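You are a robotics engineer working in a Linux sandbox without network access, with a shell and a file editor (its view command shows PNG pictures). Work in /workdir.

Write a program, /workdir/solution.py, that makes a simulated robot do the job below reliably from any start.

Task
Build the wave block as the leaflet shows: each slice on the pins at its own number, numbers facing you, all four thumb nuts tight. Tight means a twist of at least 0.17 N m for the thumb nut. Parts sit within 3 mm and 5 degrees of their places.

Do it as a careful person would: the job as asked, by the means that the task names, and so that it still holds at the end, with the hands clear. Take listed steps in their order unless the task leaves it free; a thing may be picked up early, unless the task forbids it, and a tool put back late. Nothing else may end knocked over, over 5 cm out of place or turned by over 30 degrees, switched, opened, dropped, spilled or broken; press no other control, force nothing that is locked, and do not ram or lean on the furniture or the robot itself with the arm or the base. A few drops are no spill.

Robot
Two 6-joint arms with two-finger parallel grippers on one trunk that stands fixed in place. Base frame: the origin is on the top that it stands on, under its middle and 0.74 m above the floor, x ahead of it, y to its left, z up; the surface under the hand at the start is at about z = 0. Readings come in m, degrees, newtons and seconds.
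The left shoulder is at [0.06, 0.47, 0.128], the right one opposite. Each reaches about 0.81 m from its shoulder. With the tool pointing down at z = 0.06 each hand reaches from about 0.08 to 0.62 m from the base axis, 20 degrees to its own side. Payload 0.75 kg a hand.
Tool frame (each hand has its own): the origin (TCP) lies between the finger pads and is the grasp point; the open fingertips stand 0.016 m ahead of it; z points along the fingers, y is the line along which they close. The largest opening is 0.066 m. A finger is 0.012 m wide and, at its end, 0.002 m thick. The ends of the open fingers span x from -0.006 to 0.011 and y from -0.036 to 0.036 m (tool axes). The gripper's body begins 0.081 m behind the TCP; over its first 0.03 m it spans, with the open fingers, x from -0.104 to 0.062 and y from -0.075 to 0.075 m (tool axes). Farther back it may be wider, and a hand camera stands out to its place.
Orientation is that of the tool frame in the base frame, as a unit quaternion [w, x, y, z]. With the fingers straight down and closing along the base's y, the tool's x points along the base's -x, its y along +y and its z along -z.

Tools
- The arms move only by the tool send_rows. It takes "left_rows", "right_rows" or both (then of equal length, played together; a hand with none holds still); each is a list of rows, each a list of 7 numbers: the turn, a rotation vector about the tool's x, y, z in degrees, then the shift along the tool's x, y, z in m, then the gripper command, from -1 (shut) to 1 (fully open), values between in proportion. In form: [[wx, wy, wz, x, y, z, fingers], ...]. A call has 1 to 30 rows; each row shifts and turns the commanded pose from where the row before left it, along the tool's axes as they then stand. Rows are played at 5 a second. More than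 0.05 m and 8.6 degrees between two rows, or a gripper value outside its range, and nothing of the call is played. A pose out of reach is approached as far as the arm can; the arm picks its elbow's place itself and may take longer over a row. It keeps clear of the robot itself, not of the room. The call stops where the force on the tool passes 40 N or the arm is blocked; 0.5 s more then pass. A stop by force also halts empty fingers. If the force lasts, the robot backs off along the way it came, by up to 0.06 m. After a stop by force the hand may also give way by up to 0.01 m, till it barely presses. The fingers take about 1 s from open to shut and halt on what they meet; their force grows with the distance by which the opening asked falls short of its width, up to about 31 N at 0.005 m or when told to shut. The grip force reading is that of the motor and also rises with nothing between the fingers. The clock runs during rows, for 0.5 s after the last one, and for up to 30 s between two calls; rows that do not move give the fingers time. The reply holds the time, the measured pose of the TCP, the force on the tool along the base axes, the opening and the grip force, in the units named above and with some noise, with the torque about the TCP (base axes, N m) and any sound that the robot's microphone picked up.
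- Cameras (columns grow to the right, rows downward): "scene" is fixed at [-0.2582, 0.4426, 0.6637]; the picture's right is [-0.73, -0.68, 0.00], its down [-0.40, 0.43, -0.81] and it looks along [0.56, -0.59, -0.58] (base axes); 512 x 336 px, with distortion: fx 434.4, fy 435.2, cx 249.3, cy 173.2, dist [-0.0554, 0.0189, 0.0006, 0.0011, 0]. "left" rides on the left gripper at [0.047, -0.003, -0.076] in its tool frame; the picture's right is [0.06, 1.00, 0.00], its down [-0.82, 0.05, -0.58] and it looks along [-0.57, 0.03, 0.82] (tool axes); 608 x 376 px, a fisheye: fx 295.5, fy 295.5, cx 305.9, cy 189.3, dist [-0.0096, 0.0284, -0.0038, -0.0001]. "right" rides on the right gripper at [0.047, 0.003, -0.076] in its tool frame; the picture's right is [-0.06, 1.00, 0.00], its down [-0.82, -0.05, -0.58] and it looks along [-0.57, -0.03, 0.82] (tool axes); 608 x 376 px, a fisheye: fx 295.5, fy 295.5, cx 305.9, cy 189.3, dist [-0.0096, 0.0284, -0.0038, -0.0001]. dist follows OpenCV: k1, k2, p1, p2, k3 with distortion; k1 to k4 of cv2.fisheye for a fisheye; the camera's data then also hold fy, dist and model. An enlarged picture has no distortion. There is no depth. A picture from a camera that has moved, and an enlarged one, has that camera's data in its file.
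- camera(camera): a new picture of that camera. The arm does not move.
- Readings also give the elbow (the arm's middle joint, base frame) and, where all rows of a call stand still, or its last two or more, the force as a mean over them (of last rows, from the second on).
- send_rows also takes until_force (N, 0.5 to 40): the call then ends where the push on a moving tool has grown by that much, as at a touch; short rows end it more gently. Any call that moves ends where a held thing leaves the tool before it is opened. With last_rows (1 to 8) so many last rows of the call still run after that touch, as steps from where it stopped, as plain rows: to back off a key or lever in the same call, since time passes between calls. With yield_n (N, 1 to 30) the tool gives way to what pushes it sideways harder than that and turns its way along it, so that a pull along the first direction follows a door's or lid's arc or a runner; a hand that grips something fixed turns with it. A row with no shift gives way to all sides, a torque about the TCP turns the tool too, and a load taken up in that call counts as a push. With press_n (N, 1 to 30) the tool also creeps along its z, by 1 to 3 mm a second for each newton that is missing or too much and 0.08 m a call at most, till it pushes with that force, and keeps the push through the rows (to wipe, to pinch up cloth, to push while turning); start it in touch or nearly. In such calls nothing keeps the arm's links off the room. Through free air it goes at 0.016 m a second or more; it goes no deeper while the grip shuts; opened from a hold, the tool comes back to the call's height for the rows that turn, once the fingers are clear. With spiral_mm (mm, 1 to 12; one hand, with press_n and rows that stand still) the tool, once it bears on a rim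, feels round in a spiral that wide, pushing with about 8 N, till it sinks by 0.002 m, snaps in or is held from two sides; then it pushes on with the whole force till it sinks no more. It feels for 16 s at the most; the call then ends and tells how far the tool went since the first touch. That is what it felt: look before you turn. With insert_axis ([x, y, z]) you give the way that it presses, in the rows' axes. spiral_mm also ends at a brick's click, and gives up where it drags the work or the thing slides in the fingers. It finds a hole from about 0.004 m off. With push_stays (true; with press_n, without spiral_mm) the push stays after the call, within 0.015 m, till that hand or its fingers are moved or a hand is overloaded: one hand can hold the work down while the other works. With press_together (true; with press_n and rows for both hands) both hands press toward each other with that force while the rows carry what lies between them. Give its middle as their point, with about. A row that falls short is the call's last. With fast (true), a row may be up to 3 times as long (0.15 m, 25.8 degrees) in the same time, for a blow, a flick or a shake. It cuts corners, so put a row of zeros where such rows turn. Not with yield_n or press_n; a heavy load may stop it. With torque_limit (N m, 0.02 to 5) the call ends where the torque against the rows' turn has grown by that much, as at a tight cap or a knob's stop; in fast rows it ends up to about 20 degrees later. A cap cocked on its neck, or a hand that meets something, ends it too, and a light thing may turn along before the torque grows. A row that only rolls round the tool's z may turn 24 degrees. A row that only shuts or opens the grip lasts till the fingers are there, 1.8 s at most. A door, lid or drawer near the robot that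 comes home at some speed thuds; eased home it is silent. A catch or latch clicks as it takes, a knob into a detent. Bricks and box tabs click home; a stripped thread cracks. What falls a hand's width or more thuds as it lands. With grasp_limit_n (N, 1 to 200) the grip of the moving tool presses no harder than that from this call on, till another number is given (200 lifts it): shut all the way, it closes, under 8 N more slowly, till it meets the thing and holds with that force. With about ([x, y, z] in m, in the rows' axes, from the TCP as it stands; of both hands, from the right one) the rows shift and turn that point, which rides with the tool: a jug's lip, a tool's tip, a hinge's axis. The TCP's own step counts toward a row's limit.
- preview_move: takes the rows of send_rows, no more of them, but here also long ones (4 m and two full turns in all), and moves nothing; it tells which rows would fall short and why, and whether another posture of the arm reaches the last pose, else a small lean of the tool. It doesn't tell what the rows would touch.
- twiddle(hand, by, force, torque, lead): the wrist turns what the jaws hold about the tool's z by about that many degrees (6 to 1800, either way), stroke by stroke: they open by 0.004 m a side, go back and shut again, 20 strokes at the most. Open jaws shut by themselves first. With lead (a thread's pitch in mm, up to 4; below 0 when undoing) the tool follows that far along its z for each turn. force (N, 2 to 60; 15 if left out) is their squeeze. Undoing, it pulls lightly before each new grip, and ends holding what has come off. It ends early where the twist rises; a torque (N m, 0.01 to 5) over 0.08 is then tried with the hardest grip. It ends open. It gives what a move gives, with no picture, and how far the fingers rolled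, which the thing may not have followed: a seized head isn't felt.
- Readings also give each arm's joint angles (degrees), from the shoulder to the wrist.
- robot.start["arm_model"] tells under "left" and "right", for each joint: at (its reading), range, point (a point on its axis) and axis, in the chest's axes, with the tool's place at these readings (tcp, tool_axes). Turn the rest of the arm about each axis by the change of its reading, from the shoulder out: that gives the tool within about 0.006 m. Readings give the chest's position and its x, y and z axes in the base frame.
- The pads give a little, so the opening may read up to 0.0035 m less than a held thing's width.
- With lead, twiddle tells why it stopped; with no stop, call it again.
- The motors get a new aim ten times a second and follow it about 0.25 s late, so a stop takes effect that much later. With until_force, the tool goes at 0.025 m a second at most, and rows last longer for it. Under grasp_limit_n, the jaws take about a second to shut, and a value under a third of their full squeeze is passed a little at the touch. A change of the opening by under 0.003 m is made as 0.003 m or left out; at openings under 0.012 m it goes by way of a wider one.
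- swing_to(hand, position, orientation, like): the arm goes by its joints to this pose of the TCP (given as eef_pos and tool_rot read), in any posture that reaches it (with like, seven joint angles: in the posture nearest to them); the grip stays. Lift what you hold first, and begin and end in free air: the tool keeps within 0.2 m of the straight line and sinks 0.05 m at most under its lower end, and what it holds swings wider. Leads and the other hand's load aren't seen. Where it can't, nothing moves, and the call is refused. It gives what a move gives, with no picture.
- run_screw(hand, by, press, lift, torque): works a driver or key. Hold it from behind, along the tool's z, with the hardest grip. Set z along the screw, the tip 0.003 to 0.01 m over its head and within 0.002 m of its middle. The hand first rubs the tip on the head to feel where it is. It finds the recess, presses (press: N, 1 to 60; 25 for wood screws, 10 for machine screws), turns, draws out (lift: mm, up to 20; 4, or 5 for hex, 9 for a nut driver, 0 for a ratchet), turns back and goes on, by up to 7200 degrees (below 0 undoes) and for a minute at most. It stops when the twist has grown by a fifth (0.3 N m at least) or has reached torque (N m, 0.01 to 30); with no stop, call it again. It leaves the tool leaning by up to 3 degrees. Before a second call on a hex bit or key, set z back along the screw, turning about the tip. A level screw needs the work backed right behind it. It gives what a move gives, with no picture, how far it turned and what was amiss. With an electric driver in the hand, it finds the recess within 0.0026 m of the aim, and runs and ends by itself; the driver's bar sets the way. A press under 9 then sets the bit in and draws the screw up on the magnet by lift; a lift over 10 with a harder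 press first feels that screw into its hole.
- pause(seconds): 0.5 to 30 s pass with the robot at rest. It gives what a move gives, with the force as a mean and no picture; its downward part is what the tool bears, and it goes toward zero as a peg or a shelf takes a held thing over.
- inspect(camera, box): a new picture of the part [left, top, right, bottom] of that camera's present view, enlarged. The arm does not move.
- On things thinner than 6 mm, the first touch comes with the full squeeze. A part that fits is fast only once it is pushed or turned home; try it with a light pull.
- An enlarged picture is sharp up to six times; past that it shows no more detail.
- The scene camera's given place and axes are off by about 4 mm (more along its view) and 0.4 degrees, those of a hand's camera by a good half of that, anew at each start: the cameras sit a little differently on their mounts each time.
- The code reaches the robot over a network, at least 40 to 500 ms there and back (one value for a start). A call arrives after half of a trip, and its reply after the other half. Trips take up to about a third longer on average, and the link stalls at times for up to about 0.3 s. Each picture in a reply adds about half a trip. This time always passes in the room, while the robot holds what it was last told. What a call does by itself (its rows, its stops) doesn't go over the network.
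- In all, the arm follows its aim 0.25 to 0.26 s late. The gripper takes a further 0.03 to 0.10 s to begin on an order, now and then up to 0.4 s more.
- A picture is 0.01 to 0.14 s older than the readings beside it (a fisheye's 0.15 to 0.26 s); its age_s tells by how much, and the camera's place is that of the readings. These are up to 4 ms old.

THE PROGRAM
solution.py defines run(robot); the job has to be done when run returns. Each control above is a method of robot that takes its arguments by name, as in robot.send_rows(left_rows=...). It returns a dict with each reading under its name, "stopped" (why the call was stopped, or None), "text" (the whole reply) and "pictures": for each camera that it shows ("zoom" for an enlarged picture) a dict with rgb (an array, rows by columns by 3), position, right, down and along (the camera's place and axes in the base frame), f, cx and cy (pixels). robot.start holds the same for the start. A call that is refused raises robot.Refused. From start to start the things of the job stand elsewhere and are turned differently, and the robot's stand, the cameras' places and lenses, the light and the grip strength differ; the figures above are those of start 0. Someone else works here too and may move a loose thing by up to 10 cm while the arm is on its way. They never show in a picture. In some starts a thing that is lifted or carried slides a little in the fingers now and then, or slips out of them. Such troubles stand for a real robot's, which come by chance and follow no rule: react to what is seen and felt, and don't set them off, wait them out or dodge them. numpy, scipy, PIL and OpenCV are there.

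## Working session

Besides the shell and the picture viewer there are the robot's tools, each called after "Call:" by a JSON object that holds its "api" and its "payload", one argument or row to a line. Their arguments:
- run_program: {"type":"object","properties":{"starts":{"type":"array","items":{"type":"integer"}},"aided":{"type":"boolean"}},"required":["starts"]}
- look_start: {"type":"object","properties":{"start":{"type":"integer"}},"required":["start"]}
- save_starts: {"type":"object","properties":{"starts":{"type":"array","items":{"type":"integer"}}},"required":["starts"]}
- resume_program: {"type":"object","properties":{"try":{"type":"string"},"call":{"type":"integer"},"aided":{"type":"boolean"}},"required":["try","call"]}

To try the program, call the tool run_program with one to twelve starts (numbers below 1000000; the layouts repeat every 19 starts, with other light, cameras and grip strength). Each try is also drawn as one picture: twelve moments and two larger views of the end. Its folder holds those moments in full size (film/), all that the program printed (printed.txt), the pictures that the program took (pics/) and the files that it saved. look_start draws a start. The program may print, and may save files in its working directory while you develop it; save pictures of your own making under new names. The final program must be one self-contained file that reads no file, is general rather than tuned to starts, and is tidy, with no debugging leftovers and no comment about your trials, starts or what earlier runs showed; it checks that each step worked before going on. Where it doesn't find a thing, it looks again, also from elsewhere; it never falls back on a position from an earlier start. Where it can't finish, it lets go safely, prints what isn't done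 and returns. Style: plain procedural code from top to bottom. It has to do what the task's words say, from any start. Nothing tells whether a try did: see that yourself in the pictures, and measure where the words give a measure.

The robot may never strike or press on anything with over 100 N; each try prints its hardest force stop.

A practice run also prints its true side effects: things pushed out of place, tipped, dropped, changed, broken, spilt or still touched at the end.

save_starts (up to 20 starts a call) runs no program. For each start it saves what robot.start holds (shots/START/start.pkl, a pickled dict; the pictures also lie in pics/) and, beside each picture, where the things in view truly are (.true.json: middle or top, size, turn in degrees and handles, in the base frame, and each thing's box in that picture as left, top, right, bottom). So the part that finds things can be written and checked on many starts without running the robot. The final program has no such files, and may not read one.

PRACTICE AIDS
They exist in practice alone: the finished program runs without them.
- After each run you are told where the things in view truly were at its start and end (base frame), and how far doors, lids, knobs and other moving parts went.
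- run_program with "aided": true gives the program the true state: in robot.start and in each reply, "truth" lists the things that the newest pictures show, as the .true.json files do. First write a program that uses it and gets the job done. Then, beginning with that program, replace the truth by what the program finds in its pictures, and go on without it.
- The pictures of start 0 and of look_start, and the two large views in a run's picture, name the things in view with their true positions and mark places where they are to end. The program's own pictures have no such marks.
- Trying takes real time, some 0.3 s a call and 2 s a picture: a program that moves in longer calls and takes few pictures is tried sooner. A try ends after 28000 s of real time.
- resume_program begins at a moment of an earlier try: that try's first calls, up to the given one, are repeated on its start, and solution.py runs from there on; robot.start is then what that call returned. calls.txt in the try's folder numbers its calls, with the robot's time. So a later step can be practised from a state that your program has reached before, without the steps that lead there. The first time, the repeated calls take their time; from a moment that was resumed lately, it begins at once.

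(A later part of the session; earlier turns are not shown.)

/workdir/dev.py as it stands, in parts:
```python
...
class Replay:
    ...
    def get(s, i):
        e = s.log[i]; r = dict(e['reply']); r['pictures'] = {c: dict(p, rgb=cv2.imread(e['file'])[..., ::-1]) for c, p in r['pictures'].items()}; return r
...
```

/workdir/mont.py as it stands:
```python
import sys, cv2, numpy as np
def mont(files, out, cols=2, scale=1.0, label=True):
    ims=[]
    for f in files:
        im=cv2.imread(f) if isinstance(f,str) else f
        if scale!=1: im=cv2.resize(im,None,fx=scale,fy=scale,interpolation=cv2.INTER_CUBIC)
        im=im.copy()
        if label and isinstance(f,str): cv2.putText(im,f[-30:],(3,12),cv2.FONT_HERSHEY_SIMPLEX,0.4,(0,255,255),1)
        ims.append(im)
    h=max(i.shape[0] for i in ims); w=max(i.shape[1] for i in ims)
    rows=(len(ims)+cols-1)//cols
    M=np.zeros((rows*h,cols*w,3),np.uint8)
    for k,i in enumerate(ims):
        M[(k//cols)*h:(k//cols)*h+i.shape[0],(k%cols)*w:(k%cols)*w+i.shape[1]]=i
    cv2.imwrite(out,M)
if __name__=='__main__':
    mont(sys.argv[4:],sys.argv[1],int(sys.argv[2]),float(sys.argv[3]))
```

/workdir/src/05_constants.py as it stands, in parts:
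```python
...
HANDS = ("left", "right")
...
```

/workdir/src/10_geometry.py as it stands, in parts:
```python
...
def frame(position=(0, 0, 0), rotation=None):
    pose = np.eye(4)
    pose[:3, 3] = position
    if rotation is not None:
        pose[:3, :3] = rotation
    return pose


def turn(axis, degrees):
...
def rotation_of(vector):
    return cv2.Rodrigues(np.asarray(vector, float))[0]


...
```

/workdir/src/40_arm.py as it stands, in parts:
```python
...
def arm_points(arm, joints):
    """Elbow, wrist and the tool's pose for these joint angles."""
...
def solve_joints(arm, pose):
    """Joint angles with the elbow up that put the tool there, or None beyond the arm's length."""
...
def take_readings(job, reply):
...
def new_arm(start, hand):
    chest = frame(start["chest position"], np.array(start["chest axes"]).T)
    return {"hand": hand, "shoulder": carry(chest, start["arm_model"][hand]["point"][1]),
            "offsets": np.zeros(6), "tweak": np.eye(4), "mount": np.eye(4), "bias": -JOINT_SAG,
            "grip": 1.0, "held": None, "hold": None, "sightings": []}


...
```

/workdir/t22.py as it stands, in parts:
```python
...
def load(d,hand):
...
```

```bash
cd /workdir; cat src/60_find.py src/70_plan.py
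```

```text
# ---------------------------------------------------------------- finding the parts

def tones_of(colours):
    """Red against blue, green against both, and brightness, all as logarithms."""
    red, green, blue = np.moveaxis(np.log(colours + 4), -1, 0)
    return np.stack([red - blue, green - (red + blue) / 2, green], -1)


def learn_table_tone(job, hand):
    """The commonest colour that this hand's camera has seen around the plate is the table's."""
    grid = level_grid(0.08, 0.5, -0.5, 0.3, 0, 0.004)
    grid = grid[~np.all(np.abs(carry(inverse(job["plate"]), grid)[..., :2]) < (0.2, 0.08), axis=-1)]
    tones = []
    for view in job["views"]:
        if view["hand"] == hand:
            pixels = pixels_of(view, grid)
            tones.append(tones_of(sample(view["image"], pixels)[sample(view["clear"], pixels, True) > 0]))
    tones = np.vstack(tones)
    tone = np.median(tones, axis=0)
    for width in (0.15, 0.08, 0.05):
        tone = np.median(tones[np.abs(tones[:, 0] - tone[0]) < width], axis=0)
    job["arms"][hand]["table tone"] = tone.astype(np.float32)


def colour_maps(job, view):
    """For each pixel, how surely it shows the bare table, something red and something of brass."""
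    if "colours" not in view:
        warmth, green, light = np.moveaxis(tones_of(view["image"]) - job["arms"][view["hand"]]["table tone"], -1, 0)
        smooth = cv2.GaussianBlur(warmth, (0, 0), 1.0)
        table = np.clip(np.minimum((0.06 - smooth) / 0.03, (smooth + 0.12) / 0.05), 0, 1)
        table *= np.clip((light + 0.65) / 0.2, 0, 1) * (np.abs(green) < 0.1)
        table = cv2.morphologyEx(table, cv2.MORPH_OPEN, np.ones((3, 3), np.uint8))
        warm = np.clip((warmth - 0.6) / 0.3, 0, 1)
        maps = np.dstack([table, warm * (green < -0.1), warm * (green > 0.05), np.ones_like(table)])
        view["colours"] = np.round(maps * view["clear"][..., None] * 255).astype(np.uint8)
    return view["colours"]


def gather(job, views, grid):
    """For each point: how surely it is free, how red and how brassy it looks, and how often it was seen."""
    free, sums = np.zeros(grid.shape[:-1], np.float32), np.zeros(grid.shape[:-1] + (4,), np.float32)
    for view in views:
        seen = sample(colour_maps(job, view), pixels_of(view, grid)) / np.float32(255)
        free = np.maximum(free, seen[..., 0])
        sums += seen
    shares = sums[..., :3] / np.maximum(sums[..., 3:], 1)
    return 0.7 * free + 0.3 * np.minimum(2 * shares[..., 0], 1), shares[..., 1], shares[..., 2], sums[..., 3]


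def block_pattern(half_x, half_y, yaw, rim_weight=0.8):
    """Weights that average a block's footprint and take off the average of a rim around it."""
    reach = int((math.hypot(half_x, half_y) + 0.012) / MAP_CELL)
    cells = (np.indices((2 * reach + 1,) * 2).transpose(1, 2, 0) - reach) * MAP_CELL
    local = np.abs(cells @ turn("z", yaw)[:2, :2])
    beyond = np.maximum(local[..., 0] - half_x, local[..., 1] - half_y)
    inside, rim = np.clip(0.3 - beyond / MAP_CELL, 0, 1), (beyond > 0.002) & (beyond < 0.009)
    return (inside / inside.sum() - rim_weight * rim / rim.sum()).astype(np.float32)


def likely_places(grid, layers, yaws, least, most=30):
    """The best places of a stack of blocks; a layer is (map, weight, half_x, half_y, shift along y)."""
    scores = []
    for yaw in yaws:
        score = 0
        for occupied, weight, half_x, half_y, shift in layers:
            match = cv2.filter2D(occupied, -1, block_pattern(half_x, half_y, yaw), borderType=cv2.BORDER_REPLICATE)
            score = score + weight * np.roll(match, np.round(turn("z", yaw)[:2, 1] * -shift / MAP_CELL).astype(int), (0, 1))
        scores.append(score)
    best, which = np.max(scores, axis=0), np.argmax(scores, axis=0)
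    peaks = np.argwhere((best >= cv2.dilate(best, np.ones((7, 7), np.uint8))) & (best > least))
    places = [(best[x, y], upright(*grid[x, y, :2], 0, yaws[which[x, y]])) for x, y in peaks]
    return sorted(places, key=lambda place: -place[0])[:most]


def best_views(views, shape, pose, blockers, count):
    """The views that show most of a thing at this pose, and largest."""
    points = carry(pose, shape["points"][::4])
    rated = []
    for view in views:
        eye = view["pose"][:3, 3]
        seen = sample(view["clear"], pixels_of(view, points), True) > 0
        if seen.mean() > 0.3:
            share = np.mean(seen & ~hidden(points, eye, blockers))
            sight = eye - pose[:3, 3]
            rated.append((share ** 2 * view["lens"]["f"] * sight[2] / (sight @ sight), share, view))
    return [view for _, share, view in sorted(rated, key=lambda rate: -rate[0])[:count] if share > 0.3]


def fit_in_views(views, shape, guess, blockers, sigma):
    """One pose for all good views, then each view's own; returns the pose, its support and the own fits."""
    views = best_views(views, shape, guess, blockers, 4)
    if not views:
        return guess, 0.0, []
    pose = fit_pose(views, shape, guess, sigma, blockers, (6, 4, 3, 2))["pose"]
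    fits = [(view, fit_pose([view], shape, pose, spread(1.2, 0.5), blockers, (2.5, 1.5))) for view in views]
    supports = sorted(fit["support"] * min(1.0, fit["count"] / 25) for _, fit in fits)
    return pose, float(np.mean(supports[-2:])), [(view, fit["pose"]) for view, fit in fits]


def number_pattern(number):
    """The print on a slice's top, in cells of 1 mm over x and y, without the outermost millimetre."""
    canvas = np.zeros((176, 72), np.float32)
    text = str(number)
    size = 1.0 if len(text) == 1 else 0.76
    for index, figure in enumerate(text):
        middle = (9 + 7.4 * (index - (len(text) - 1) / 2), 9)
        strokes = [np.round((np.array(stroke) * size + middle) * 4 - 0.5).astype(np.int32) for stroke in FIGURES[figure]]
        cv2.polylines(canvas, strokes, False, 1.0, round(8 * size))
    pattern = cv2.GaussianBlur(cv2.resize(canvas, (18, 44), interpolation=cv2.INTER_AREA), (0, 0), 0.6).T[1:-1, 1:-1]
    return pattern if number % 3 == 2 else -pattern


def number_scores(job, view, pose, blockers):
    """How well the top of a slice at this pose matches each number, as it stands and turned round."""
    scores = np.zeros((12, 2))
    grid = level_grid(-0.0075, 0.008, -0.0205, 0.021, 0, 0.001)
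    for number in range(1, 13):
        grid[..., 2] = np.interp(grid[..., 0], (-SLICE_HALF_THICKNESS, SLICE_HALF_THICKNESS), WAVE[number - 1:number + 1])
        pattern = number_pattern(number)
        for flip in (0, 1):
            points = carry(pose @ upright(0, 0, 0, 180 * flip), grid)
            pixels = pixels_of(view, points)
            seen = sample(view["clear"], pixels, True) > 0
            if seen[:, :18].mean() < 0.7 or hidden(points[8, 4:14:3], view["pose"][:3, 3], blockers).any():
                continue
            tones = tones_of(sample(view["image"], pixels)[seen]) - job["arms"][view["hand"]]["table tone"]
            match = np.corrcoef(tones[:, 2] + 1e-6 * pattern[seen], pattern[seen])[0, 1]
            scores[number - 1, flip] = match - 2 * max(abs(np.median(tones[:, 0]) - SLICE_WARMTH[number % 3]) - 0.06, 0)
    return scores


def new_part(job, kind, pose, number=None):
    return {"kind": kind, "number": number, "shape": job["shapes"][number or kind], "pose": pose, "place": None}


def name_of(part):
    return f"slice {part['number']}" if part["number"] else f"a {part['kind']}"


def overlap(first, second, depth):
    """Whether two parts would run into each other by more than this depth."""
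    for one, other in ((first, second), (second, first)):
        corners = np.vstack([solid["corners"] for solid in one["shape"]["solids"]])
        inner = corners.mean(0) + np.linspace(0, 0.9, 10)[:, None, None] * (corners - corners.mean(0))
        points = carry(inverse(other["pose"]) @ one["pose"], inner.reshape(-1, 3))
        for solid in other["shape"]["solids"]:
            if np.any((points @ solid["planes"][:, :3].T + solid["planes"][:, 3]).max(1) < -depth):
                return True
    return False


def candidates_in(job, views, area):
    """Kinds and rough poses of what may lie in an area (x0, x1, y0, y1), the likeliest first."""
    grid = level_grid(*area, 0, MAP_CELL).astype(np.float32)
    free, red, brass, seen = gather(job, views, grid + np.float32([0, 0, 0.009]))
    low, high = (1 - free) * (seen > 0.5), 1 - gather(job, views, grid + np.float32([0, 0, 0.04]))[0]
    yaws = np.arange(0, 180, 7.5)
    stacks = {
        "slice": ([(low, 0.5, SLICE_HALF_THICKNESS, SLICE_HALF_FOOT, 0),
                   (high, 0.5, SLICE_HALF_THICKNESS, SLICE_HALF_BODY, 0)], yaws),
        "spacer": ([(low * (1 - red), 1.0, SPACER_HALF_WIDTH, SPACER_HALF_LENGTH, 0),
                    (high, -0.4, SLICE_HALF_THICKNESS, SLICE_HALF_BODY, 0)], yaws),
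        "bar": ([(red, 1.0, BAR_HALF_WIDTH, BAR_HALF_LENGTH, 0)], np.arange(0, 180, 2.0)),
        "nut": ([(brass, 1.0, 0.85 * NUT_RADIUS, 0.85 * NUT_RADIUS, 0)], [0.0]),
    }
    found = [(score, kind, pose) for kind, (layers, turns) in stacks.items()
             for score, pose in likely_places(grid, layers, turns, 0.3, 2 * KIT[kind] + 8)]
    return sorted(found, key=lambda candidate: -candidate[0])


def examine(job, views, kind, guess, others):
    """A part of this kind fitted near the guess, with the support that the views give it."""
    part, blockers = new_part(job, kind, guess), bodies_of(others)
    part["pose"], support, fits = fit_in_views(views, part["shape"], guess, blockers, spread((4, 6, 0.8), (0.2, 0.2, 5)))
    if kind == "slice" and support > 0.4:
        scores = np.sort([number_scores(job, view, pose, blockers) for view, pose in fits], axis=0)
        scores = 0.8 * scores[-1] + 0.2 * scores[-2:].mean(0)
        index, flip = np.unravel_index(np.argmax(scores), scores.shape)
        part = new_part(job, kind, part["pose"] @ upright(0, 0, 0, 180 * flip), int(index) + 1)
        support = min(support, scores.max())
    return dict(part, support=support)


def lacking(parts, kind):
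    return KIT[kind] - sum(part["kind"] == kind for part in parts)


def search(job, views, area, known):
    """The parts that these views show in an area, besides the known ones."""
    found, candidates = [], candidates_in(job, views, area)
    jogs = [upright(x, y, 0, yaw) for x, y, yaw in ((0, 0, 0), (0.005, 0, 0), (-0.005, 0, 0), (0, 0.008, 0),
                                                    (0, -0.008, 0), (0, 0, 12), (0, 0, -12))]
    for tries, least in ((jogs[:1], 0.72), (jogs, 0.6)):
        for _, kind, guess in candidates:
            others = known + found + job["fixtures"]
            if not lacking(others, kind) or any(overlap(new_part(job, kind, guess), other, 0.005) for other in others):
                continue
            part = max((examine(job, views, kind, guess @ jog, others) for jog in tries), key=lambda part: part["support"])
            taken = part["number"] and any(other["number"] == part["number"] for other in others)
            if part["support"] > least and not taken and not any(overlap(part, other, 0.002) for other in others):
                found.append(part)
    return found


def find_leaflet(job, views):
    """The leaflet behind the plate as a fixture, or None."""
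    grid = level_grid(0.3, 0.8, -0.6, 0.3, 0.002, MAP_CELL).astype(np.float32)
    occupied = cv2.morphologyEx(1 - gather(job, views, grid)[0], cv2.MORPH_CLOSE, np.ones((3, 3), np.uint8))
    layers = [(occupied, 0.5, LEAFLET_HALF_WIDTH, depth, depth) for depth in (0.02, 0.05)]
    shape, best = job["shapes"]["leaflet"], (0.35, None)
    for _, guess in likely_places(grid, layers, np.arange(-120, -59, 2.0), 0.3, 1):
        fit = fit_pose(views, shape, guess, spread((8, 8, 0.5), (1, 0.2, 2)), (), (8, 6, 4, 3))
        note('  leaflet', guess[:2,3], fit['pose'][:2,3], yaw_of(fit['pose']), fit['support'])
        if fit["support"] > best[0]:
            best = fit["support"], new_part(job, "leaflet", upright(*fit["pose"][:2, 3], 0, yaw_of(fit["pose"])))
    return best[1]


def map_clutter(job, views):
    """Heights of whatever else stands on the table, as far as the views tell them."""
    grid = level_grid(*WORK_AREA, 0, CLUTTER_CELL).astype(np.float32)
    free, _, _, seen = gather(job, views, grid + np.float32([0, 0, 0.012]))
    known = distances(grid + [0, 0, 0.005], bodies_of(resting(job)) + job["room"], 0.03)
    standing = (free < 0.3) & (seen > 0.5) & (known > 0.022)
    standing = cv2.morphologyEx(standing.astype(np.uint8), cv2.MORPH_OPEN, np.ones((3, 3), np.uint8)) > 0
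    heights = standing * np.float32(0.025)
    for height in np.arange(0.025, 0.16, 0.015):
        standing &= gather(job, views, grid + np.float32([0, 0, height]))[0] < 0.5
        heights[standing] = height + 0.015
    job["clutter"] = cv2.dilate(heights, cv2.getStructuringElement(cv2.MORPH_ELLIPSE, (5, 5)))


# ---------------------------------------------------------------- choosing grasps

def new_grasp(point, yaw, lean, width, cost, seats):
    """The pads meet the part at this point of its frame; seats tells if it can be put in place like that."""
    axes = pointing(yaw, lean)
    return {"pose": frame(np.array(point) - axes @ PAD, axes), "width": width, "lean": lean, "cost": cost, "seats": seats}


def grasps_of(part):
    grasps, leans = [], (0, -12, 12, -25, 25, -40, 40, -52, 52)
    if part["kind"] == "slice":
        low = WAVE[part["number"] - 1:part["number"] + 1].min()
        for lean in leans:
            for height in (0.032, 0.044):
                cost = abs(lean + 12) / 25 + (height - 0.032) * 30
                grasps += [new_grasp((0, 0, height), yaw, lean, 2 * SLICE_HALF_BODY, cost, yaw == 180 and -25 <= lean <= 0)
                           for yaw in (0, 180)]
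            grasps += [new_grasp((0, 0, low - 0.016), yaw, lean, 2 * SLICE_HALF_THICKNESS, 1 + abs(lean) / 25, False)
                       for yaw in (90, 270)]
    elif part["kind"] == "spacer":
        grasps = [new_grasp((0, side * y, 0.0105), 180 - side * 90, lean, 2 * SPACER_HALF_WIDTH,
                            abs(lean) / 25 + abs(y - 0.01) * 30, True)
                  for side in (-1, 1) for lean in (*leans, -32, 32) for y in (0, -0.03, 0.024, 0.033)]
    elif part["kind"] == "bar":
        grasps = [new_grasp((0, y, 0.010), yaw, lean, 2 * BAR_HALF_WIDTH, abs(lean) / 25 + abs(y) * 60, False)
                  for yaw in (90, 270) for lean in leans for y in (0, -0.02, 0.02)]
    else:
        for yaw in range(0, 360, 30):
            grasps.append(new_grasp(pointing(yaw) @ PAD * [1, 1, 0] + [0, 0, 0.012], yaw, 0, 2 * NUT_RADIUS, 0.0, True))
            grasps += [new_grasp((0, 0, 0.012), yaw, lean, 2 * NUT_RADIUS, abs(lean) / 25, False) for lean in leans[3:7]]
    return grasps


def opening_for(grasp, slack):
    return min(grasp["width"] + 2 * slack, FULL_GAP)


def rate_grasps(job, arm, part, pose, grasps, slack, bodies, least=0.003):
    """The cost of each grasp on the part at this pose, with the fingers open by slack; inf where it won't do."""
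    costs, own = np.full(len(grasps), np.inf), [(part["shape"]["solids"], pose)]
    tools = [pose @ grasp["pose"] for grasp in grasps]
    for index, (grasp, tool) in enumerate(zip(grasps, tools)):
        joints = joints_for(arm, tool, 3.0)
        if joints is not None and joints_for(arm, raised(tool, 0.045)) is not None and tool[2, 2] < -0.5:
            spare = np.minimum(joints - JOINT_LOW, JOINT_HIGH - joints).min()
            costs[index] = grasp["cost"] + max(0.0, 1 - spare / 20) + abs(joints[5]) / 300 + abs(joints[3]) / 90
    for gap in {opening_for(grasp, slack) for grasp in grasps}:
        chosen = [index for index in np.nonzero(costs < np.inf)[0] if opening_for(grasps[index], slack) == gap]
        if chosen:
            poses, skin = [tools[index] for index in chosen], hand_skin(job, gap)
            room, low = clearances(job, poses, skin, bodies)
            fits = (room > least) & (low > 0.0015) & (distances(carried(poses, skin), own).min(1) > 0.6 * slack)
            fits &= distances(carried(poses, job["palm skin"]), job["room"][:1], 0.03).min(1) > TRAVEL_ROOM + 0.008
            costs[chosen] += np.where(fits, 5 * np.clip(1 - room / 0.012, 0, 1) ** 2, np.inf)
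    return costs


def free_spots(job, part, bodies):
    """Upright poses on the bare table for setting the part down, with a cost for each place."""
    grid = level_grid(0.12, 0.5, -0.46, 0.3, 0, 0.02).reshape(-1, 3)
    yaws = {"nut": [0], "slice": range(0, 360, 30)}.get(part["kind"], range(0, 180, 15))
    reach = np.max([np.linalg.norm((grid - arm["shoulder"])[:, :2], axis=1) for arm in job["arms"].values()], axis=0)
    outline = part["shape"]["skin"][part["shape"]["skin"][:, 2] < 0.008]
    grid_room = distances(grid + [0, 0, 0.005], bodies + job["room"], 0.06)
    spots = []
    for yaw in yaws:
        poses = [upright(x, y, 0, yaw) for x, y, _ in grid[grid_room > 0.02]]
        room = clearances(job, poses, outline + [0, 0, 0.002], bodies)[0]
        costs = np.maximum(reach - 0.5, 0)[grid_room > 0.02] * 12 + (0.06 - grid_room[grid_room > 0.02]) * 40
        spots += [(cost, pose) for cost, pose, free in zip(costs, poses, room) if free > 0.012]
    return sorted(spots, key=lambda spot: spot[0])


def best_of(arms, costs):
    """The least cost over the hands' lists of costs, with its hand and index."""
    return min((own.min(), hand, int(own.argmin())) for hand, own in zip(arms, costs))


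def plan_move(job, part, goals):
    """How to get the part to one of its goals: the hand, the grasp, and the goal or a spot on the way."""
    arms, grasps, bodies = job["arms"], grasps_of(part), bodies_of(resting(job), part)
    picks = {hand: rate_grasps(job, arm, part, part["pose"], grasps, PICK_SLACK, bodies) for hand, arm in arms.items()}
    seats = {hand: np.full((len(goals), len(grasps)), np.inf) for hand in arms}
    seating = [index for index, grasp in enumerate(grasps) if grasp["seats"]]
    for hand, arm in arms.items():
        for row, goal in zip(seats[hand], goals):
            row[seating] = rate_grasps(job, arm, part, goal, [grasps[index] for index in seating], SEAT_SLACK, bodies, 0.0025)
    plans = []
    for hand in arms:
        total = picks[hand] + seats[hand]
        row, index = np.unravel_index(total.argmin(), total.shape)
        plans.append((total[row, index], {"hand": hand, "grasp": grasps[index], "goal": goals[row], "last": True}))
    seats = {hand: costs.min(0) for hand, costs in seats.items()}
    if part["kind"] == "nut":
        seats = {hand: np.where([grasp["seats"] for grasp in grasps], costs.min(), np.inf) for hand, costs in seats.items()}
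    floor = min(costs.min() for costs in picks.values()) + min(costs.min() for costs in seats.values()) + REGRASP_COST
    if floor < min(plan[0] for plan in plans):
        plans += plans_by_table(job, part, grasps, bodies, picks, seats)
    cost, plan = min(plans, key=lambda plan: plan[0])
    note('plan', name_of(part), plan['hand'], 'last' if plan['last'] else plan['goal'][:2,3], 'cost', float(cost), 'lean', plan['grasp']['lean'], 'width', plan['grasp']['width']*1000)
    return plan if cost < np.inf else None


def cheapest_grasp(job, part, spot, grasps, bodies, costs):
    """The best of the grasps that have a finite cost for a hand so far, when used at the spot too."""
    best = np.inf, None, None
    for hand, own in costs.items():
        chosen = [index for index in np.argsort(own)[:14] if own[index] < np.inf]
        if chosen:
            total = own[chosen] + rate_grasps(job, job["arms"][hand], part, spot, [grasps[index] for index in chosen],
                                              PICK_SLACK, bodies, 0.005)
            if total.min() < best[0]:
                best = total.min(), hand, grasps[chosen[total.argmin()]]
    return best


def plans_by_table(job, part, grasps, bodies, picks, seats):
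    """Ways that set the part down first: where it can be taken for seating, or at least taken anew."""
    plans, complete = [], 0
    for spot_cost, spot in free_spots(job, part, bodies)[:500]:
        if complete >= 25:
            break
        if apart(spot, part["pose"])[0] < 0.015 and apart(spot, part["pose"])[1] < 20:
            continue
        second = cheapest_grasp(job, part, spot, grasps, bodies, seats)[0]
        if second == np.inf and len(plans) >= 25:
            continue
        first, hand, grasp = cheapest_grasp(job, part, spot, grasps, bodies, picks)
        if first < np.inf:
            complete += second < np.inf
            plans.append((REGRASP_COST + spot_cost + first + min(second, 50.0),
                          {"hand": hand, "grasp": grasp, "goal": spot, "last": False}))
    return plans


def seat_of(job, part, index=0):
    """Where a part belongs, in the plate's frame; index counts the places of spacers, bars and nuts."""
    if part["kind"] == "slice":
        return frame((pin_x(part["number"]), 0, PLATE_HEIGHT))
    if part["kind"] == "spacer":
        return frame(((-STUD_X, STUD_X)[index], 0, PLATE_HEIGHT))
    if part["kind"] == "bar":
        return upright(0, (ROW_HALF_SPACING, -ROW_HALF_SPACING)[index], PLATE_HEIGHT + FOOT_HEIGHT, 90)
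    x, y = ((-1, -1), (1, 1), (-1, 1), (1, -1))[index]
    return frame((x * STUD_X, y * ROW_HALF_SPACING, PLATE_HEIGHT + 2 * FOOT_HEIGHT))


def goals_of(job, part, seat):
    """The poses in the room at which the part sits on its seat."""
    yaws = {"slice": [0], "nut": range(0, 360, 30)}.get(part["kind"], [0, 180])
    return [job["plate"] @ seat @ upright(0, 0, 0, yaw) for yaw in yaws]
```

```bash
cd /workdir; cat src/75_handle.py src/89_job.py x4.py; cat t22.py
```

```text
# ---------------------------------------------------------------- taking and setting down

def levelled(pose):
    return upright(*pose[:2, 3], 0, yaw_of(pose))


def lookout(job, arm, tool):
    """A clear pose behind a grasp from which the camera sees what the fingers will meet, or None."""
    skin, bodies = hand_skin(job, FULL_GAP), bodies_of(resting(job))
    for back in (0.06, 0.03, 0.0):
        for height in np.arange(0.06 - back, 0.2, 0.01):
            path = way_up(arm, tool @ frame((0, 0, -back)), tool[2, 3] - back * tool[2, 2] + height)
            if path and clearances(job, [tool_at(arm, path[-1])], skin, bodies)[0][0] > TRAVEL_ROOM + 0.001:
                return tool_at(arm, path[-1])
    return None


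def refit(job, view, part):
    """Fit a loose part anew; returns whether it is seen where it was thought to be, or None if out of view."""
    blockers = bodies_of(job["parts"] + job["fixtures"], part)
    guess = levelled(part["pose"])
    whole = len(visible_edges(dict(view, clear=np.ones_like(view["clear"])), part["shape"], guess, ())[0])
    fit = fit_pose([view], part["shape"], guess, spread((4, 4, 1), (0.2, 0.2, 3)), blockers, (9, 6, 4, 2.5, 1.5, 1.5))
    note('  refit', name_of(part), (fit['pose'][:3,3]-guess[:3,3])*1000, yaw_of(inverse(guess)@fit['pose']), fit['support'], fit['count'], whole)
    if fit["count"] < max(25, 0.35 * whole):
        return None
    if fit["support"] > 0.55:
        part["pose"] = fit["pose"]
    return fit["support"] > 0.55


def observe(job, view, focus):
    """Refit the loose parts around the focus; returns what the view says of the focus."""
    seen = refit(job, view, focus)
    for part in resting(job):
        if part["kind"] in KIT and part is not focus and part["place"] is None:
            if apart(part["pose"], focus["pose"])[0] < 0.12:
                refit(job, view, part)
    return seen


def is_holding(arm, width):
    return width - 0.006 < arm["gap"] < width + 0.002


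def let_go(job, hand, gap):
    arm = job["arms"][hand]
    arm["held"] = None
    set_gap(job, [hand], gap)


def pick(job, part, hand, grasp):
    """Look at the part, reach down and grip it; returns whether the hand holds it."""
    arm = job["arms"][hand]
    make_way_for(job, hand)
    arm["grip"] = 1.0
    above = lookout(job, arm, part["pose"] @ grasp["pose"])
    if above is None or travel(job, hand, above):
        return False
    if not observe(job, look(job, hand), part):
        return False
    gap = opening_for(grasp, PICK_SLACK)
    arm["grip"] = 2 * gap / FULL_GAP - 1
    goal = part["pose"] @ grasp["pose"]
    if travel(job, hand, goal, careful=True):
        return False
    settle(job, {hand: goal}, 0.001, 0.6, 3)
    set_gap(job, [hand], 0.0)
    note('gripped', name_of(part), arm['gap']*1000, grasp['width']*1000, (arm['pose'][:3,3]-goal[:3,3])*1000)
    if not is_holding(arm, grasp["width"]):
        set_gap(job, [hand], gap)
        return False
    hold = inverse(arm["pose"]) @ part["pose"]
    slip = step_of(hold @ grasp["pose"])
    arm["held"], arm["hold"] = part, pose_of(slip * [1, 0, 1, 0, 1, 0]) @ inverse(grasp["pose"])
    return True


def check_hold(job, hand, view):
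    """Fit the held part in a view of its hand; returns whether it was seen."""
    arm = job["arms"][hand]
    part, guess = arm["held"], view["tool"] @ arm["hold"]
    closing = np.abs(arm["hold"][1, :3])
    sigma = spread(3.0, 0.7 + 2.3 * closing)
    fit = fit_pose([view], part["shape"], guess, sigma, bodies_of(resting(job)), (10, 8, 6, 4, 2.5, 1.5, 1.5))
    note('  hold', step_of(inverse(guess)@fit['pose'])/spread(1,1), fit['support'], fit['count'])
    if fit["support"] < 0.5:
        return False
    arm["hold"] = inverse(view["tool"]) @ fit["pose"]
    part["pose"] = arm["pose"] @ arm["hold"]
    return True


def put_down(job, hand, spot, grasp):
    """Set what the hand holds on the table; returns whether it got there."""
    arm = job["arms"][hand]
    part = arm["held"]
    if travel(job, hand, raised(spot, 0.012) @ inverse(arm["hold"])):
        return False
    check_hold(job, hand, look(job, hand))
    settle(job, {hand: raised(spot, 0.008) @ inverse(arm["hold"])}, 0.002, 0.8, 2)
    glide(job, {hand: raised(spot, -0.002) @ inverse(arm["hold"])}, 0.004, free=False)
    note('put', name_of(part), (part['pose'][:3,3]-spot[:3,3])*1000, arm['force'])
    let_go(job, hand, opening_for(grasp, PICK_SLACK))
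    part["pose"] = levelled(part["pose"])
    return True


def local_plate(job, view):
    """The plate's pose as this view shows it, which takes out the arm's errors at this place."""
    fit = fit_pose([view], job["shapes"]["plate"], job["plate"], spread((3, 3, 1.5), 0.3), bodies_of(job["parts"]))
    note('  plate', step_of(inverse(job['plate'])@fit['pose'])/spread(1,1), fit['support'], fit['count'])
    return fit["pose"] if fit["support"] > 0.45 else job["plate"]


def feel_down(job, hand, force, width):
    """Press down and feel round in a spiral this wide (m) till what the hand holds sinks onto its pins."""
    arm = job["arms"][hand]
    down = [float(value) for value in -arm["aim"][2, :3]]
    reply = job["robot"].send_rows(**{hand + "_rows": [[0.0] * 6 + [arm["grip"]]] * 3}, press_n=force,
                                   spiral_mm=1000 * width, insert_axis=down)
    take_readings(job, reply)
    note('  spiral', reply['t'], reply['text'][reply['text'].find('tool went'):][:75].replace('\n',' '))
    arm["aim"] = arm["read"]


def height_over(part, goal):
    return part["pose"][2, 3] - goal[2, 3]


def seat(job, hand, place, entry, grasp):
    """Put the held part on its pins or studs; place is its seat in the plate's frame."""
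    arm = job["arms"][hand]
    part, plate = arm["held"], job["plate"]
    aside = frame((0.003 * (part["kind"] == "slice"), 0, entry + 0.012))
    if travel(job, hand, plate @ aside @ place @ inverse(arm["hold"]), careful=True):
        return False
    for attempt in range(4):
        view = look(job, hand)
        check_hold(job, hand, view)
        goal = local_plate(job, view) @ place
        for height in (0.007, 0.003):
            glide(job, {hand: raised(goal, entry + height) @ inverse(arm["hold"])}, 0.006, still=1)
            note('  off', step_of(inverse(goal) @ part['pose'])/spread(1,1))
        glide(job, {hand: raised(goal, entry - 0.003) @ inverse(arm["hold"])}, 0.003, free=False)
        note('  enter', step_of(inverse(goal) @ part['pose'])/spread(1,1), arm['force'])
        if height_over(part, goal) < entry - 0.002:
            glide(job, {hand: raised(goal, -0.002) @ inverse(arm["hold"])}, 0.004, free=False)
        else:
            feel_down(job, hand, 8, 0.004)
        note('  down', step_of(inverse(goal) @ part['pose'])/spread(1,1), arm['force'])
        if height_over(part, goal) < 0.003:
            break
        glide(job, {hand: raised(goal, entry + 0.012) @ inverse(arm["hold"])}, 0.006, still=1)
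    let_go(job, hand, opening_for(grasp, SEAT_SLACK))
    part["pose"], part["place"] = job["plate"] @ place, place
    rise(job, hand, 0.08)
    view = look(job, hand)
    plate = local_plate(job, view)
    fit = fit_pose([view], part["shape"], plate @ place, spread(2, 2), bodies_of(job["parts"], part))
    note('  seated', step_of(inverse(plate @ place) @ fit['pose'])/spread(1,1), fit['support'], fit['count'])
    return True


# ---------------------------------------------------------------- the job

def new_job(robot):
    arms = {hand: new_arm(robot.start, hand) for hand in HANDS}
    palm = [box(*limits) for limits in HAND_BOXES]
    job = {"robot": robot, "arms": arms, "shapes": kit_shapes(), "room": room_bodies(arms),
           "finger skin": skin_of(finger_solids(0.0)[2:], 0.007), "palm skin": skin_of(palm, 0.018),
           "plate": None, "parts": [], "fixtures": [], "views": [], "clutter": np.zeros((2, 2), np.float32)}
    take_readings(job, robot.start)
    for hand, arm in arms.items():
        resume_aim(arm)
        mount_camera(arm, robot.start["pictures"][hand])
    return job


def survey(job):
    """Look over the table with both hands, learn the arms' errors from the plate and find the parts."""
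    for hand in ("right", "left"):
        make_way_for(job, hand)
        for x, y, yaw, lean in SURVEY[hand]:
            if not travel(job, hand, viewpoint((x, y, 0), yaw, lean, 0.31)):
                job["views"].append(look(job, hand))
                sight_plate(job, job["views"][-1])
    for view in job["views"]:
        place_view(job["arms"][view["hand"]], view)
    for hand in HANDS:
        learn_table_tone(job, hand)
    leaflet = find_leaflet(job, job["views"])
    job["fixtures"] = [new_part(job, "plate", job["plate"])] + ([leaflet] if leaflet else [])
    job["parts"] = search(job, job["views"], WORK_AREA, [])
    map_clutter(job, job["views"])
    note('found', {k: KIT[k]-lacking(job['parts'],k) for k in KIT})
    checkpoint(job, 'survey')
def bring(job, part, place, entry):
    goals=goals_of(job,part,place)
    for k in range(4):
        plan=plan_move(job,part,goals)
        if not pick(job,part,plan['hand'],plan['grasp']): note('pick failed'); continue
        if plan['last']: return plan
        put_down(job,plan['hand'],plan['goal'],plan['grasp'])
def run(robot):
    job = new_job(robot)
    survey(job)
    parts=[[p for p in job['parts'] if p['number']==n][0] for n in (1,2)]+[max([p for p in job['parts'] if p['kind']=='spacer'],key=lambda p:-p['pose'][1,3])]
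    for part in parts:
        entry=PIN_HEIGHT if part['number'] else STUD_HEIGHT
        plan=bring(job,part,seat_of(job,part,1),entry)
        seat(job,plan['hand'],inverse(job['plate'])@plan['goal'],entry,plan['grasp'])
    checkpoint(job,'spacer')
    part=min([p for p in job['parts'] if p['kind']=='nut'],key=lambda p:p['pose'][1,3])
    plan=bring(job,part,seat_of(job,part,3),0); hand=plan['hand']; arm=job['arms'][hand]
    place=inverse(job['plate'])@plan['goal']; entry=STUD_HEIGHT-2*FOOT_HEIGHT
    travel(job, hand, raised(plan['goal'],entry+0.012) @ inverse(arm["hold"]), careful=True)
    view = look(job, hand); check_hold(job, hand, view); goal = local_plate(job, view) @ place
    for height in (0.007, 0.003):
        glide(job, {hand: raised(goal, entry + height) @ inverse(arm["hold"])}, 0.006, still=1)
        note('  off', step_of(inverse(goal) @ part['pose'])/spread(1,1))
    look(job,hand)
    checkpoint(job,'nut')
    glide(job, {hand: raised(goal, entry - 0.003) @ inverse(arm["hold"])}, 0.003, free=False)
    note('  enter', step_of(inverse(goal) @ part['pose'])/spread(1,1), arm['force'])
    look(job,hand)
    feel_down(job,hand,6,0.003)
    note('  felt', step_of(inverse(goal) @ part['pose'])/spread(1,1), arm['force'])
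    look(job,hand)
    checkpoint(job,'nutdown')
    for k in range(2):
        r=robot.twiddle(hand=hand,by=720,lead=1.0,torque=0.25); take_readings(job,r); note(r['t'],r['stopped'],r['text'][r['text'].find('right_finger_gap'):])
        note('  tw', step_of(inverse(goal) @ part['pose'])/spread(1,1), arm['force']); look(job,hand)
exec(open('dev.py').read())
def load(d,hand):
    L=pickle.load(open(d+'/log.pkl','rb')); arm=new_arm(L['start'],hand); job={'arms':{hand:arm}}; take_readings(job,L['start'])
    first=arm['read']; rel=np.eye(4); out=[]
    for e in L['log']:
        if e['call']!='send_rows' or 'reply' not in e: continue
        rows=e['args'].get(hand+'_rows'); q0=arm['joints']; A=[rel]
        for r in rows or []: rel=rel@frame(r[3:6],rotation_of(np.radians(r[:3]))); A.append(rel)
        take_readings(job,e['reply'])
        if rows and e['reply']['stopped']: break
        if rows and arm['pose'][2,3]>0.06 and arm['joints'][2]>35:
            dA=np.diff([solve_joints(arm,first@a) if solve_joints(arm,first@a) is not None else q0 for a in A],axis=0); sg=np.sign(arm['joints']-q0)
            ok=(np.abs(arm['joints']-q0)>0.35)&~np.any(dA*sg<-0.05,0); out.append((rel,arm['joints'],sg,ok))
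    return arm,first,out
def lever(arm,q):
    el,wr,T=arm_points(arm,q); u=np.array([math.cos(math.radians(q[0])),math.sin(math.radians(q[0])),0]); r=lambda p:(p-arm['shoulder'])@u
    return r(el),r(wr)-r(el),r(T[:3,3])-r(wr)
D=[(d,h)+load(d,h) for d in sorted(glob.glob('runs/006*'))+['runs/007_start1','runs/009_start5'] for h in HANDS]
ALL={j:([],[]) for j in range(6)}
for d,h,arm,first,S in D:
    def data(x):
        f=first@pose_of(x*spread(1,1)); E=np.array([solve_joints(arm,f@rel)-q for rel,q,_,_ in S]); out=[]
        G=np.array([lever(arm,q) for _,q,_,_ in S]); sg=np.array([s[2] for s in S]); ok=np.array([s[3] for s in S])
        for j in range(6):
            g={1:G@[1,0.7,0.15],2:G@[0,1,0.2],4:G[:,2]}.get(j,0*G[:,0])
            X=np.c_[g,sg[:,j],sg[:,j]*np.abs(g)][ok[:,j]]; out.append((X,E[ok[:,j],j]))
        return out
    def res(x): return np.concatenate([Y-X@np.linalg.solve(X.T@X+np.diag([1e-4,1e-9,1e-3]),X.T@Y) for X,Y in data(x)]+[x*0.01])
    x=least_squares(res,np.zeros(6)).x; s=''
    for j,(X,Y) in enumerate(data(x)):
        c=np.linalg.solve(X.T@X+np.diag([1e-4,1e-9,1e-3]),X.T@Y); s+=' | '+(' '.join('%.2f'%v for v in (c if j in(1,2,4) else c[1:2])))+' (%.2f)'%np.std(Y-X@c); ALL[j][0].append(X); ALL[j][1].append(Y)
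    print(d[5:].ljust(11),h[0],x.round(1),s)
for j,(X,Y) in ALL.items():
    X=np.vstack(X);Y=np.concatenate(Y); c=np.linalg.solve(X.T@X+np.diag([1e-4,1e-9,1e-3]),X.T@Y); print(j,c,np.std(Y-X@c))
```

View /workdir/start0/pics/000_scene.png

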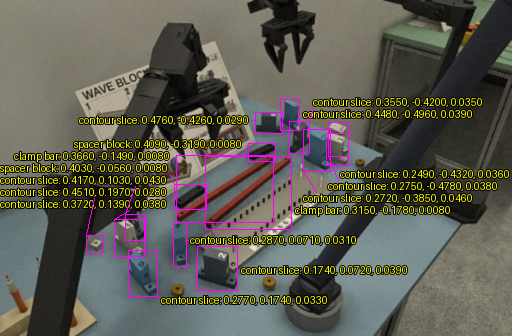

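```bash
cd /workdir; cat > t23.py <<'EOF'
exec(open('dev.py').read())
def errs(arm,q):
    el,wr,T=arm_points(arm,q); up,fo,ha=np.diff([arm['shoulder'],el,wr,T[:3,3]],axis=0)@turn('z',q[0])[:,0]
    g=np.array([0,up+0.7*fo+0.15*ha,fo+0.2*ha,0,0,0])
    return -np.array([0,3.6,1.0,0,0,0])*g, np.array([.16,.4,.4,.16,.17,.16])+np.array([0,1.9,0,0,0,0])*np.abs(g)
for d in sorted(glob.glob('runs/006*'))+['runs/007_start1','runs/009_start5']:
  for hand in HANDS:
    L=pickle.load(open(d+'/log.pkl','rb')); arm=new_arm(L['start'],hand); job={'arms':{hand:arm}}; take_readings(job,L['start'])
    aim=arm_points(arm,arm['joints']+errs(arm,arm['joints'])[0])[2]; segs=[[]]
    for e in L['log']:
        if e['call']!='send_rows' or 'reply' not in e: continue
        rows=e['args'].get(hand+'_rows'); q0=arm['joints']; A=[aim]
        for r in rows or []: aim=aim@frame(r[3:6],rotation_of(np.radians(r[:3]))); A.append(aim)
        take_readings(job,e['reply'])
        if rows and e['reply']['stopped']: aim=arm['read']; segs.append([]); continue
        if rows and arm['pose'][2,3]>0.06 and arm['joints'][2]>35 and all(solve_joints(arm,a) is not None for a in A):
            dA=np.diff([solve_joints(arm,a) for a in A],axis=0); sg=np.sign(arm['joints']-q0)
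            ok=(np.abs(arm['joints']-q0)>0.35)&~np.any(dA*sg<-0.05,0); s,f=errs(arm,arm['joints'])
            segs[-1].append(np.where(ok,solve_joints(arm,aim)-arm['joints']-s-f*sg,np.nan))
    import warnings; warnings.simplefilter('ignore')
    for k,S in enumerate(segs):
        if len(S)>3: print(d[5:].ljust(11),hand[0],k,len(S),np.nanmean(S,0),np.nanstd(S,0))
EOF
python3 t23.py; cat runs/009_start5/notes.txt | tail -30
```

```text
006_start0  l 0 37 [ 0.16 -0.3   0.04 -0.13  0.04  0.25] [0.25 0.27 0.34 0.13 0.23 0.24]
006_start0  r 0 15 [-0.01 -0.07 -0.29 -0.05  0.23 -0.03] [0.13 0.2  0.35 0.17 0.23 0.17]
006_start1  l 0 38 [ 0.06 -0.22 -0.24 -0.13  0.16  0.09] [0.16 0.24 0.34 0.13 0.2  0.14]
006_start1  r 0 15 [ 0.   -0.19 -0.09  0.01  0.03 -0.03] [0.17 0.15 0.17 0.22 0.19 0.2 ]
006_start13 l 0 38 [-0.22  0.07 -0.08  0.27 -0.08 -0.14] [0.2  0.41 0.62 0.11 0.35 0.22]
006_start13 r 0 15 [ 0.07 -0.08 -0.15 -0.   -0.01 -0.1 ] [0.23 0.34 0.42 0.2  0.33 0.32]
006_start17 l 0 38 [ 0.04 -0.47  0.1   0.03 -0.14  0.1 ] [0.19 0.26 0.48 0.16 0.32 0.2 ]
006_start17 r 0 15 [ 0.14 -0.19  0.01 -0.2  -0.04  0.05] [0.2  0.24 0.45 0.17 0.31 0.26]
006_start18 l 0 37 [ 0.06 -0.34 -0.03 -0.05 -0.02  0.07] [0.16 0.11 0.21 0.13 0.19 0.21]
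006_start18 r 0 15 [-0.13 -0.1  -0.11  0.13  0.01 -0.14] [0.18 0.13 0.18 0.17 0.19 0.26]
006_start3  l 0 37 [-0.11 -0.15  0.05  0.26 -0.13 -0.09] [0.1  0.35 0.3  0.14 0.22 0.17]
006_start3  r 0 15 [ 0.   -0.14 -0.21  0.04  0.08 -0.1 ] [0.13 0.21 0.18 0.2  0.21 0.14]
006_start5  l 0 37 [ 0.04 -0.47  0.19  0.02 -0.04  0.09] [0.19 0.37 0.32 0.16 0.19 0.21]
006_start5  r 0 15 [-0.06 -0.2  -0.06  0.06 -0.   -0.2 ] [0.12 0.1  0.15 0.17 0.12 0.18]
006_start8  l 0 37 [-0.09 -0.02 -0.18  0.21  0.05 -0.18] [0.14 0.25 0.36 0.17 0.27 0.16]
006_start8  r 0 15 [-0.03 -0.23  0.1   0.2  -0.12 -0.06] [0.15 0.17 0.2  0.2  0.27 0.18]
007_start1  l 0 35 [ 0.17 -0.13 -0.1  -0.23  0.02  0.15] [0.25 0.21 0.43 0.18 0.3  0.28]
007_start1  r 0 39 [ 0.01 -0.18 -0.14 -0.02  0.05  0.05] [0.19 0.13 0.19 0.22 0.19 0.21]
009_start5  l 0 21 [ 0.25 -0.38  0.22 -0.16 -0.2   0.13] [0.28 0.35 0.35 0.26 0.24 0.3 ]
009_start5  r 0 36 [-0.1   0.06 -1.18  0.09  0.7  -0.04] [0.24 0.63 2.18 0.21 1.52 0.25]
[100] plan a spacer right last cost 2.89 lean 0 width 21.80
[103]   refit a spacer [-1.95  0.31  0.13] -0.14 0.84 103 104
[103]   refit a bar [-1.79  0.44 -0.85] -0.08 0.88 93 97
[104]    settle 0 [-0.49 -3.37 -2.55] 0.54
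[105]    settle 1 [-1.47 -0.57 -2.35] 0.27
[106]    settle 2 [-1.16 -0.08 -1.06] 0.15
[107]    settle 0 [-0.38  0.38  0.28] 0.31
[108] gripped a spacer 0.00 21.80 [-0.38  0.18 -0.12]
[109] pick failed
[109] plan a spacer right last cost 2.89 lean 0 width 21.80
[111]   refit a spacer [0.27 3.09 0.06] -0.02 0.09 103 103
[111]   refit a bar [-0.35  0.84 -0.67] -0.03 0.90 93 97
[111] pick failed
[111] plan a spacer right last cost 2.89 lean 0 width 21.80
[113]   refit a spacer [-0.32  2.78 -0.01] 0.50 0.08 104 104
[113]   refit a bar [-0.17 -0.72 -0.87] 0.01 0.89 92 97
[113] pick failed
[113] plan a spacer right last cost 2.89 lean 0 width 21.80
[115]   refit a spacer [ 1.01  3.46 -0.02] 0.18 0.08 104 103
[115]   refit a bar [ 0.74  1.72 -0.39] 0.08 0.90 93 97
[115] pick failed
[115] Traceback (most recent call last):
  File "solution.py", line 1642, in run
    try: _run(_Spy(robot))
         ~~~~^^^^^^^^^^^^^
  File "solution.py", line 1591, in run
    seat(job,plan['hand'],inverse(job['plate'])@plan['goal'],entry,plan['grasp'])
             ~~~~^^^^^^^^
TypeError: 'NoneType' object is not subscriptable
```

```bash
cd /workdir; cat > t24.py <<'EOF'
exec(open('dev.py').read())
for d in sorted(glob.glob('runs/00[789]*')):
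    L=pickle.load(open(d+'/log.pkl','rb'))
    for i,e in enumerate(L['log']):
        if 'reply' in e and (e['reply'].get('stopped') or 'spiral_mm' in e['args']):
            print(d,i+1,len(L['log']),{k:v for k,v in e['args'].items() if 'rows' not in k},'STOP:',e['reply']['stopped']); print('   ',e['reply']['text'][-330:].replace('\n',' | '))
L=pickle.load(open('runs/009_start5/log.pkl','rb')); print(L['log'][99]['reply'].keys() if 'reply' in L['log'][99] else 0); print(L['log'][100]['reply'].keys())
EOF
python3 t24.py; grep -n -i "spiral\|command" runs/009_start5/calls.txt | head; sed -n 1,3p runs/009_start5/calls.txt
```

```text
runs/008_start1 136 152 {'press_n': 8, 'spiral_mm': 4, 'insert_axis': [0.1998173841124178, 0.0023882077740763202, 0.9798302452313353]} STOP: stopped in row 3 (right hand): it sank and bears again, or is held from two sides; the commanded pose is now the measured one
     tool's z of: [210.0, -140.0] | the right tool went since the first touch: [-0.0028, 0.0034, -0.0121] | chest position: [-0.0001, 0.0001, 0.128] | chest axes: [[1.0, 0.0, 0.0], [0.0, 1.0, 0.0], [0.0, 0.0, 1.0]] | stopped in row 3 (right hand): it sank and bears again, or is held from two sides; the commanded pose is now the measured one
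runs/008_start1 143 152 {'press_n': 8, 'spiral_mm': 4, 'insert_axis': [0.212338734601086, -0.002010347790167691, 0.9771940545714408]} STOP: stopped in row 3 (right hand): it sank and bears again, or is held from two sides; the commanded pose is now the measured one
    e tool's z of: [210.0, -140.0] | the right tool went since the first touch: [-0.0051, 0.0002, -0.012] | chest position: [-0.0001, 0.0001, 0.128] | chest axes: [[1.0, 0.0, 0.0], [0.0, 1.0, 0.0], [0.0, 0.0, 1.0]] | stopped in row 3 (right hand): it sank and bears again, or is held from two sides; the commanded pose is now the measured one
runs/008_start1 150 152 {'press_n': 8, 'spiral_mm': 4, 'insert_axis': [0.21509311336082992, -0.0010998625171853849, 0.9765929258842645]} STOP: stopped in row 3 (right hand): it sank and bears again, or is held from two sides; the commanded pose is now the measured one
     tool's z of: [210.0, -130.0] | the right tool went since the first touch: [-0.0014, 0.0024, -0.0121] | chest position: [-0.0001, 0.0001, 0.128] | chest axes: [[1.0, 0.0, 0.0], [0.0, 1.0, 0.0], [0.0, 0.0, 1.0]] | stopped in row 3 (right hand): it sank and bears again, or is held from two sides; the commanded pose is now the measured one
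runs/009_start5 78 115 {'press_n': 8, 'spiral_mm': 4.0, 'insert_axis': [0.2380933373729047, 0.021469646861377267, 0.9710049520791744]} STOP: None
    les: [61.6, 21.9, 0.0, 94.0, 6.4, 51.4, -29.2] | right_elbow: [0.1401, -0.3231, 0.384] | right joints allow a turn about the tool's z of: [200.0, -140.0] | the right tool went since the first touch: [-0.0012, -0.0004, -0.0005] | chest position: [0.0, -0.0001, 0.1279] | chest axes: [[1.0, 0.0, 0.0001], [0.0, 1.0, 0.0], [-0.0001, 0.0, 1.0]]
dict_keys(['stopped', 'text', 'taken', 'pictures'])
dict_keys(['stopped', 'text', 't', 'left_eef_pos', 'left_tool_rot', 'left_wrist_force', 'left_torque', 'left_finger_gap', 'left_grasp_force', 'left_joint angles', 'left_elbow', 'right_eef_pos', 'right_tool_rot', 'right_wrist_force', 'right_torque', 'right_finger_gap', 'right_grasp_force', 'right_joint angles', 'right_elbow', "left joints allow a turn about the tool's z of", 'chest position', 'chest axes', 'pictures'])
1 4.0 s send_rows
2 5.3 s send_rows
3 5.4 s camera
```

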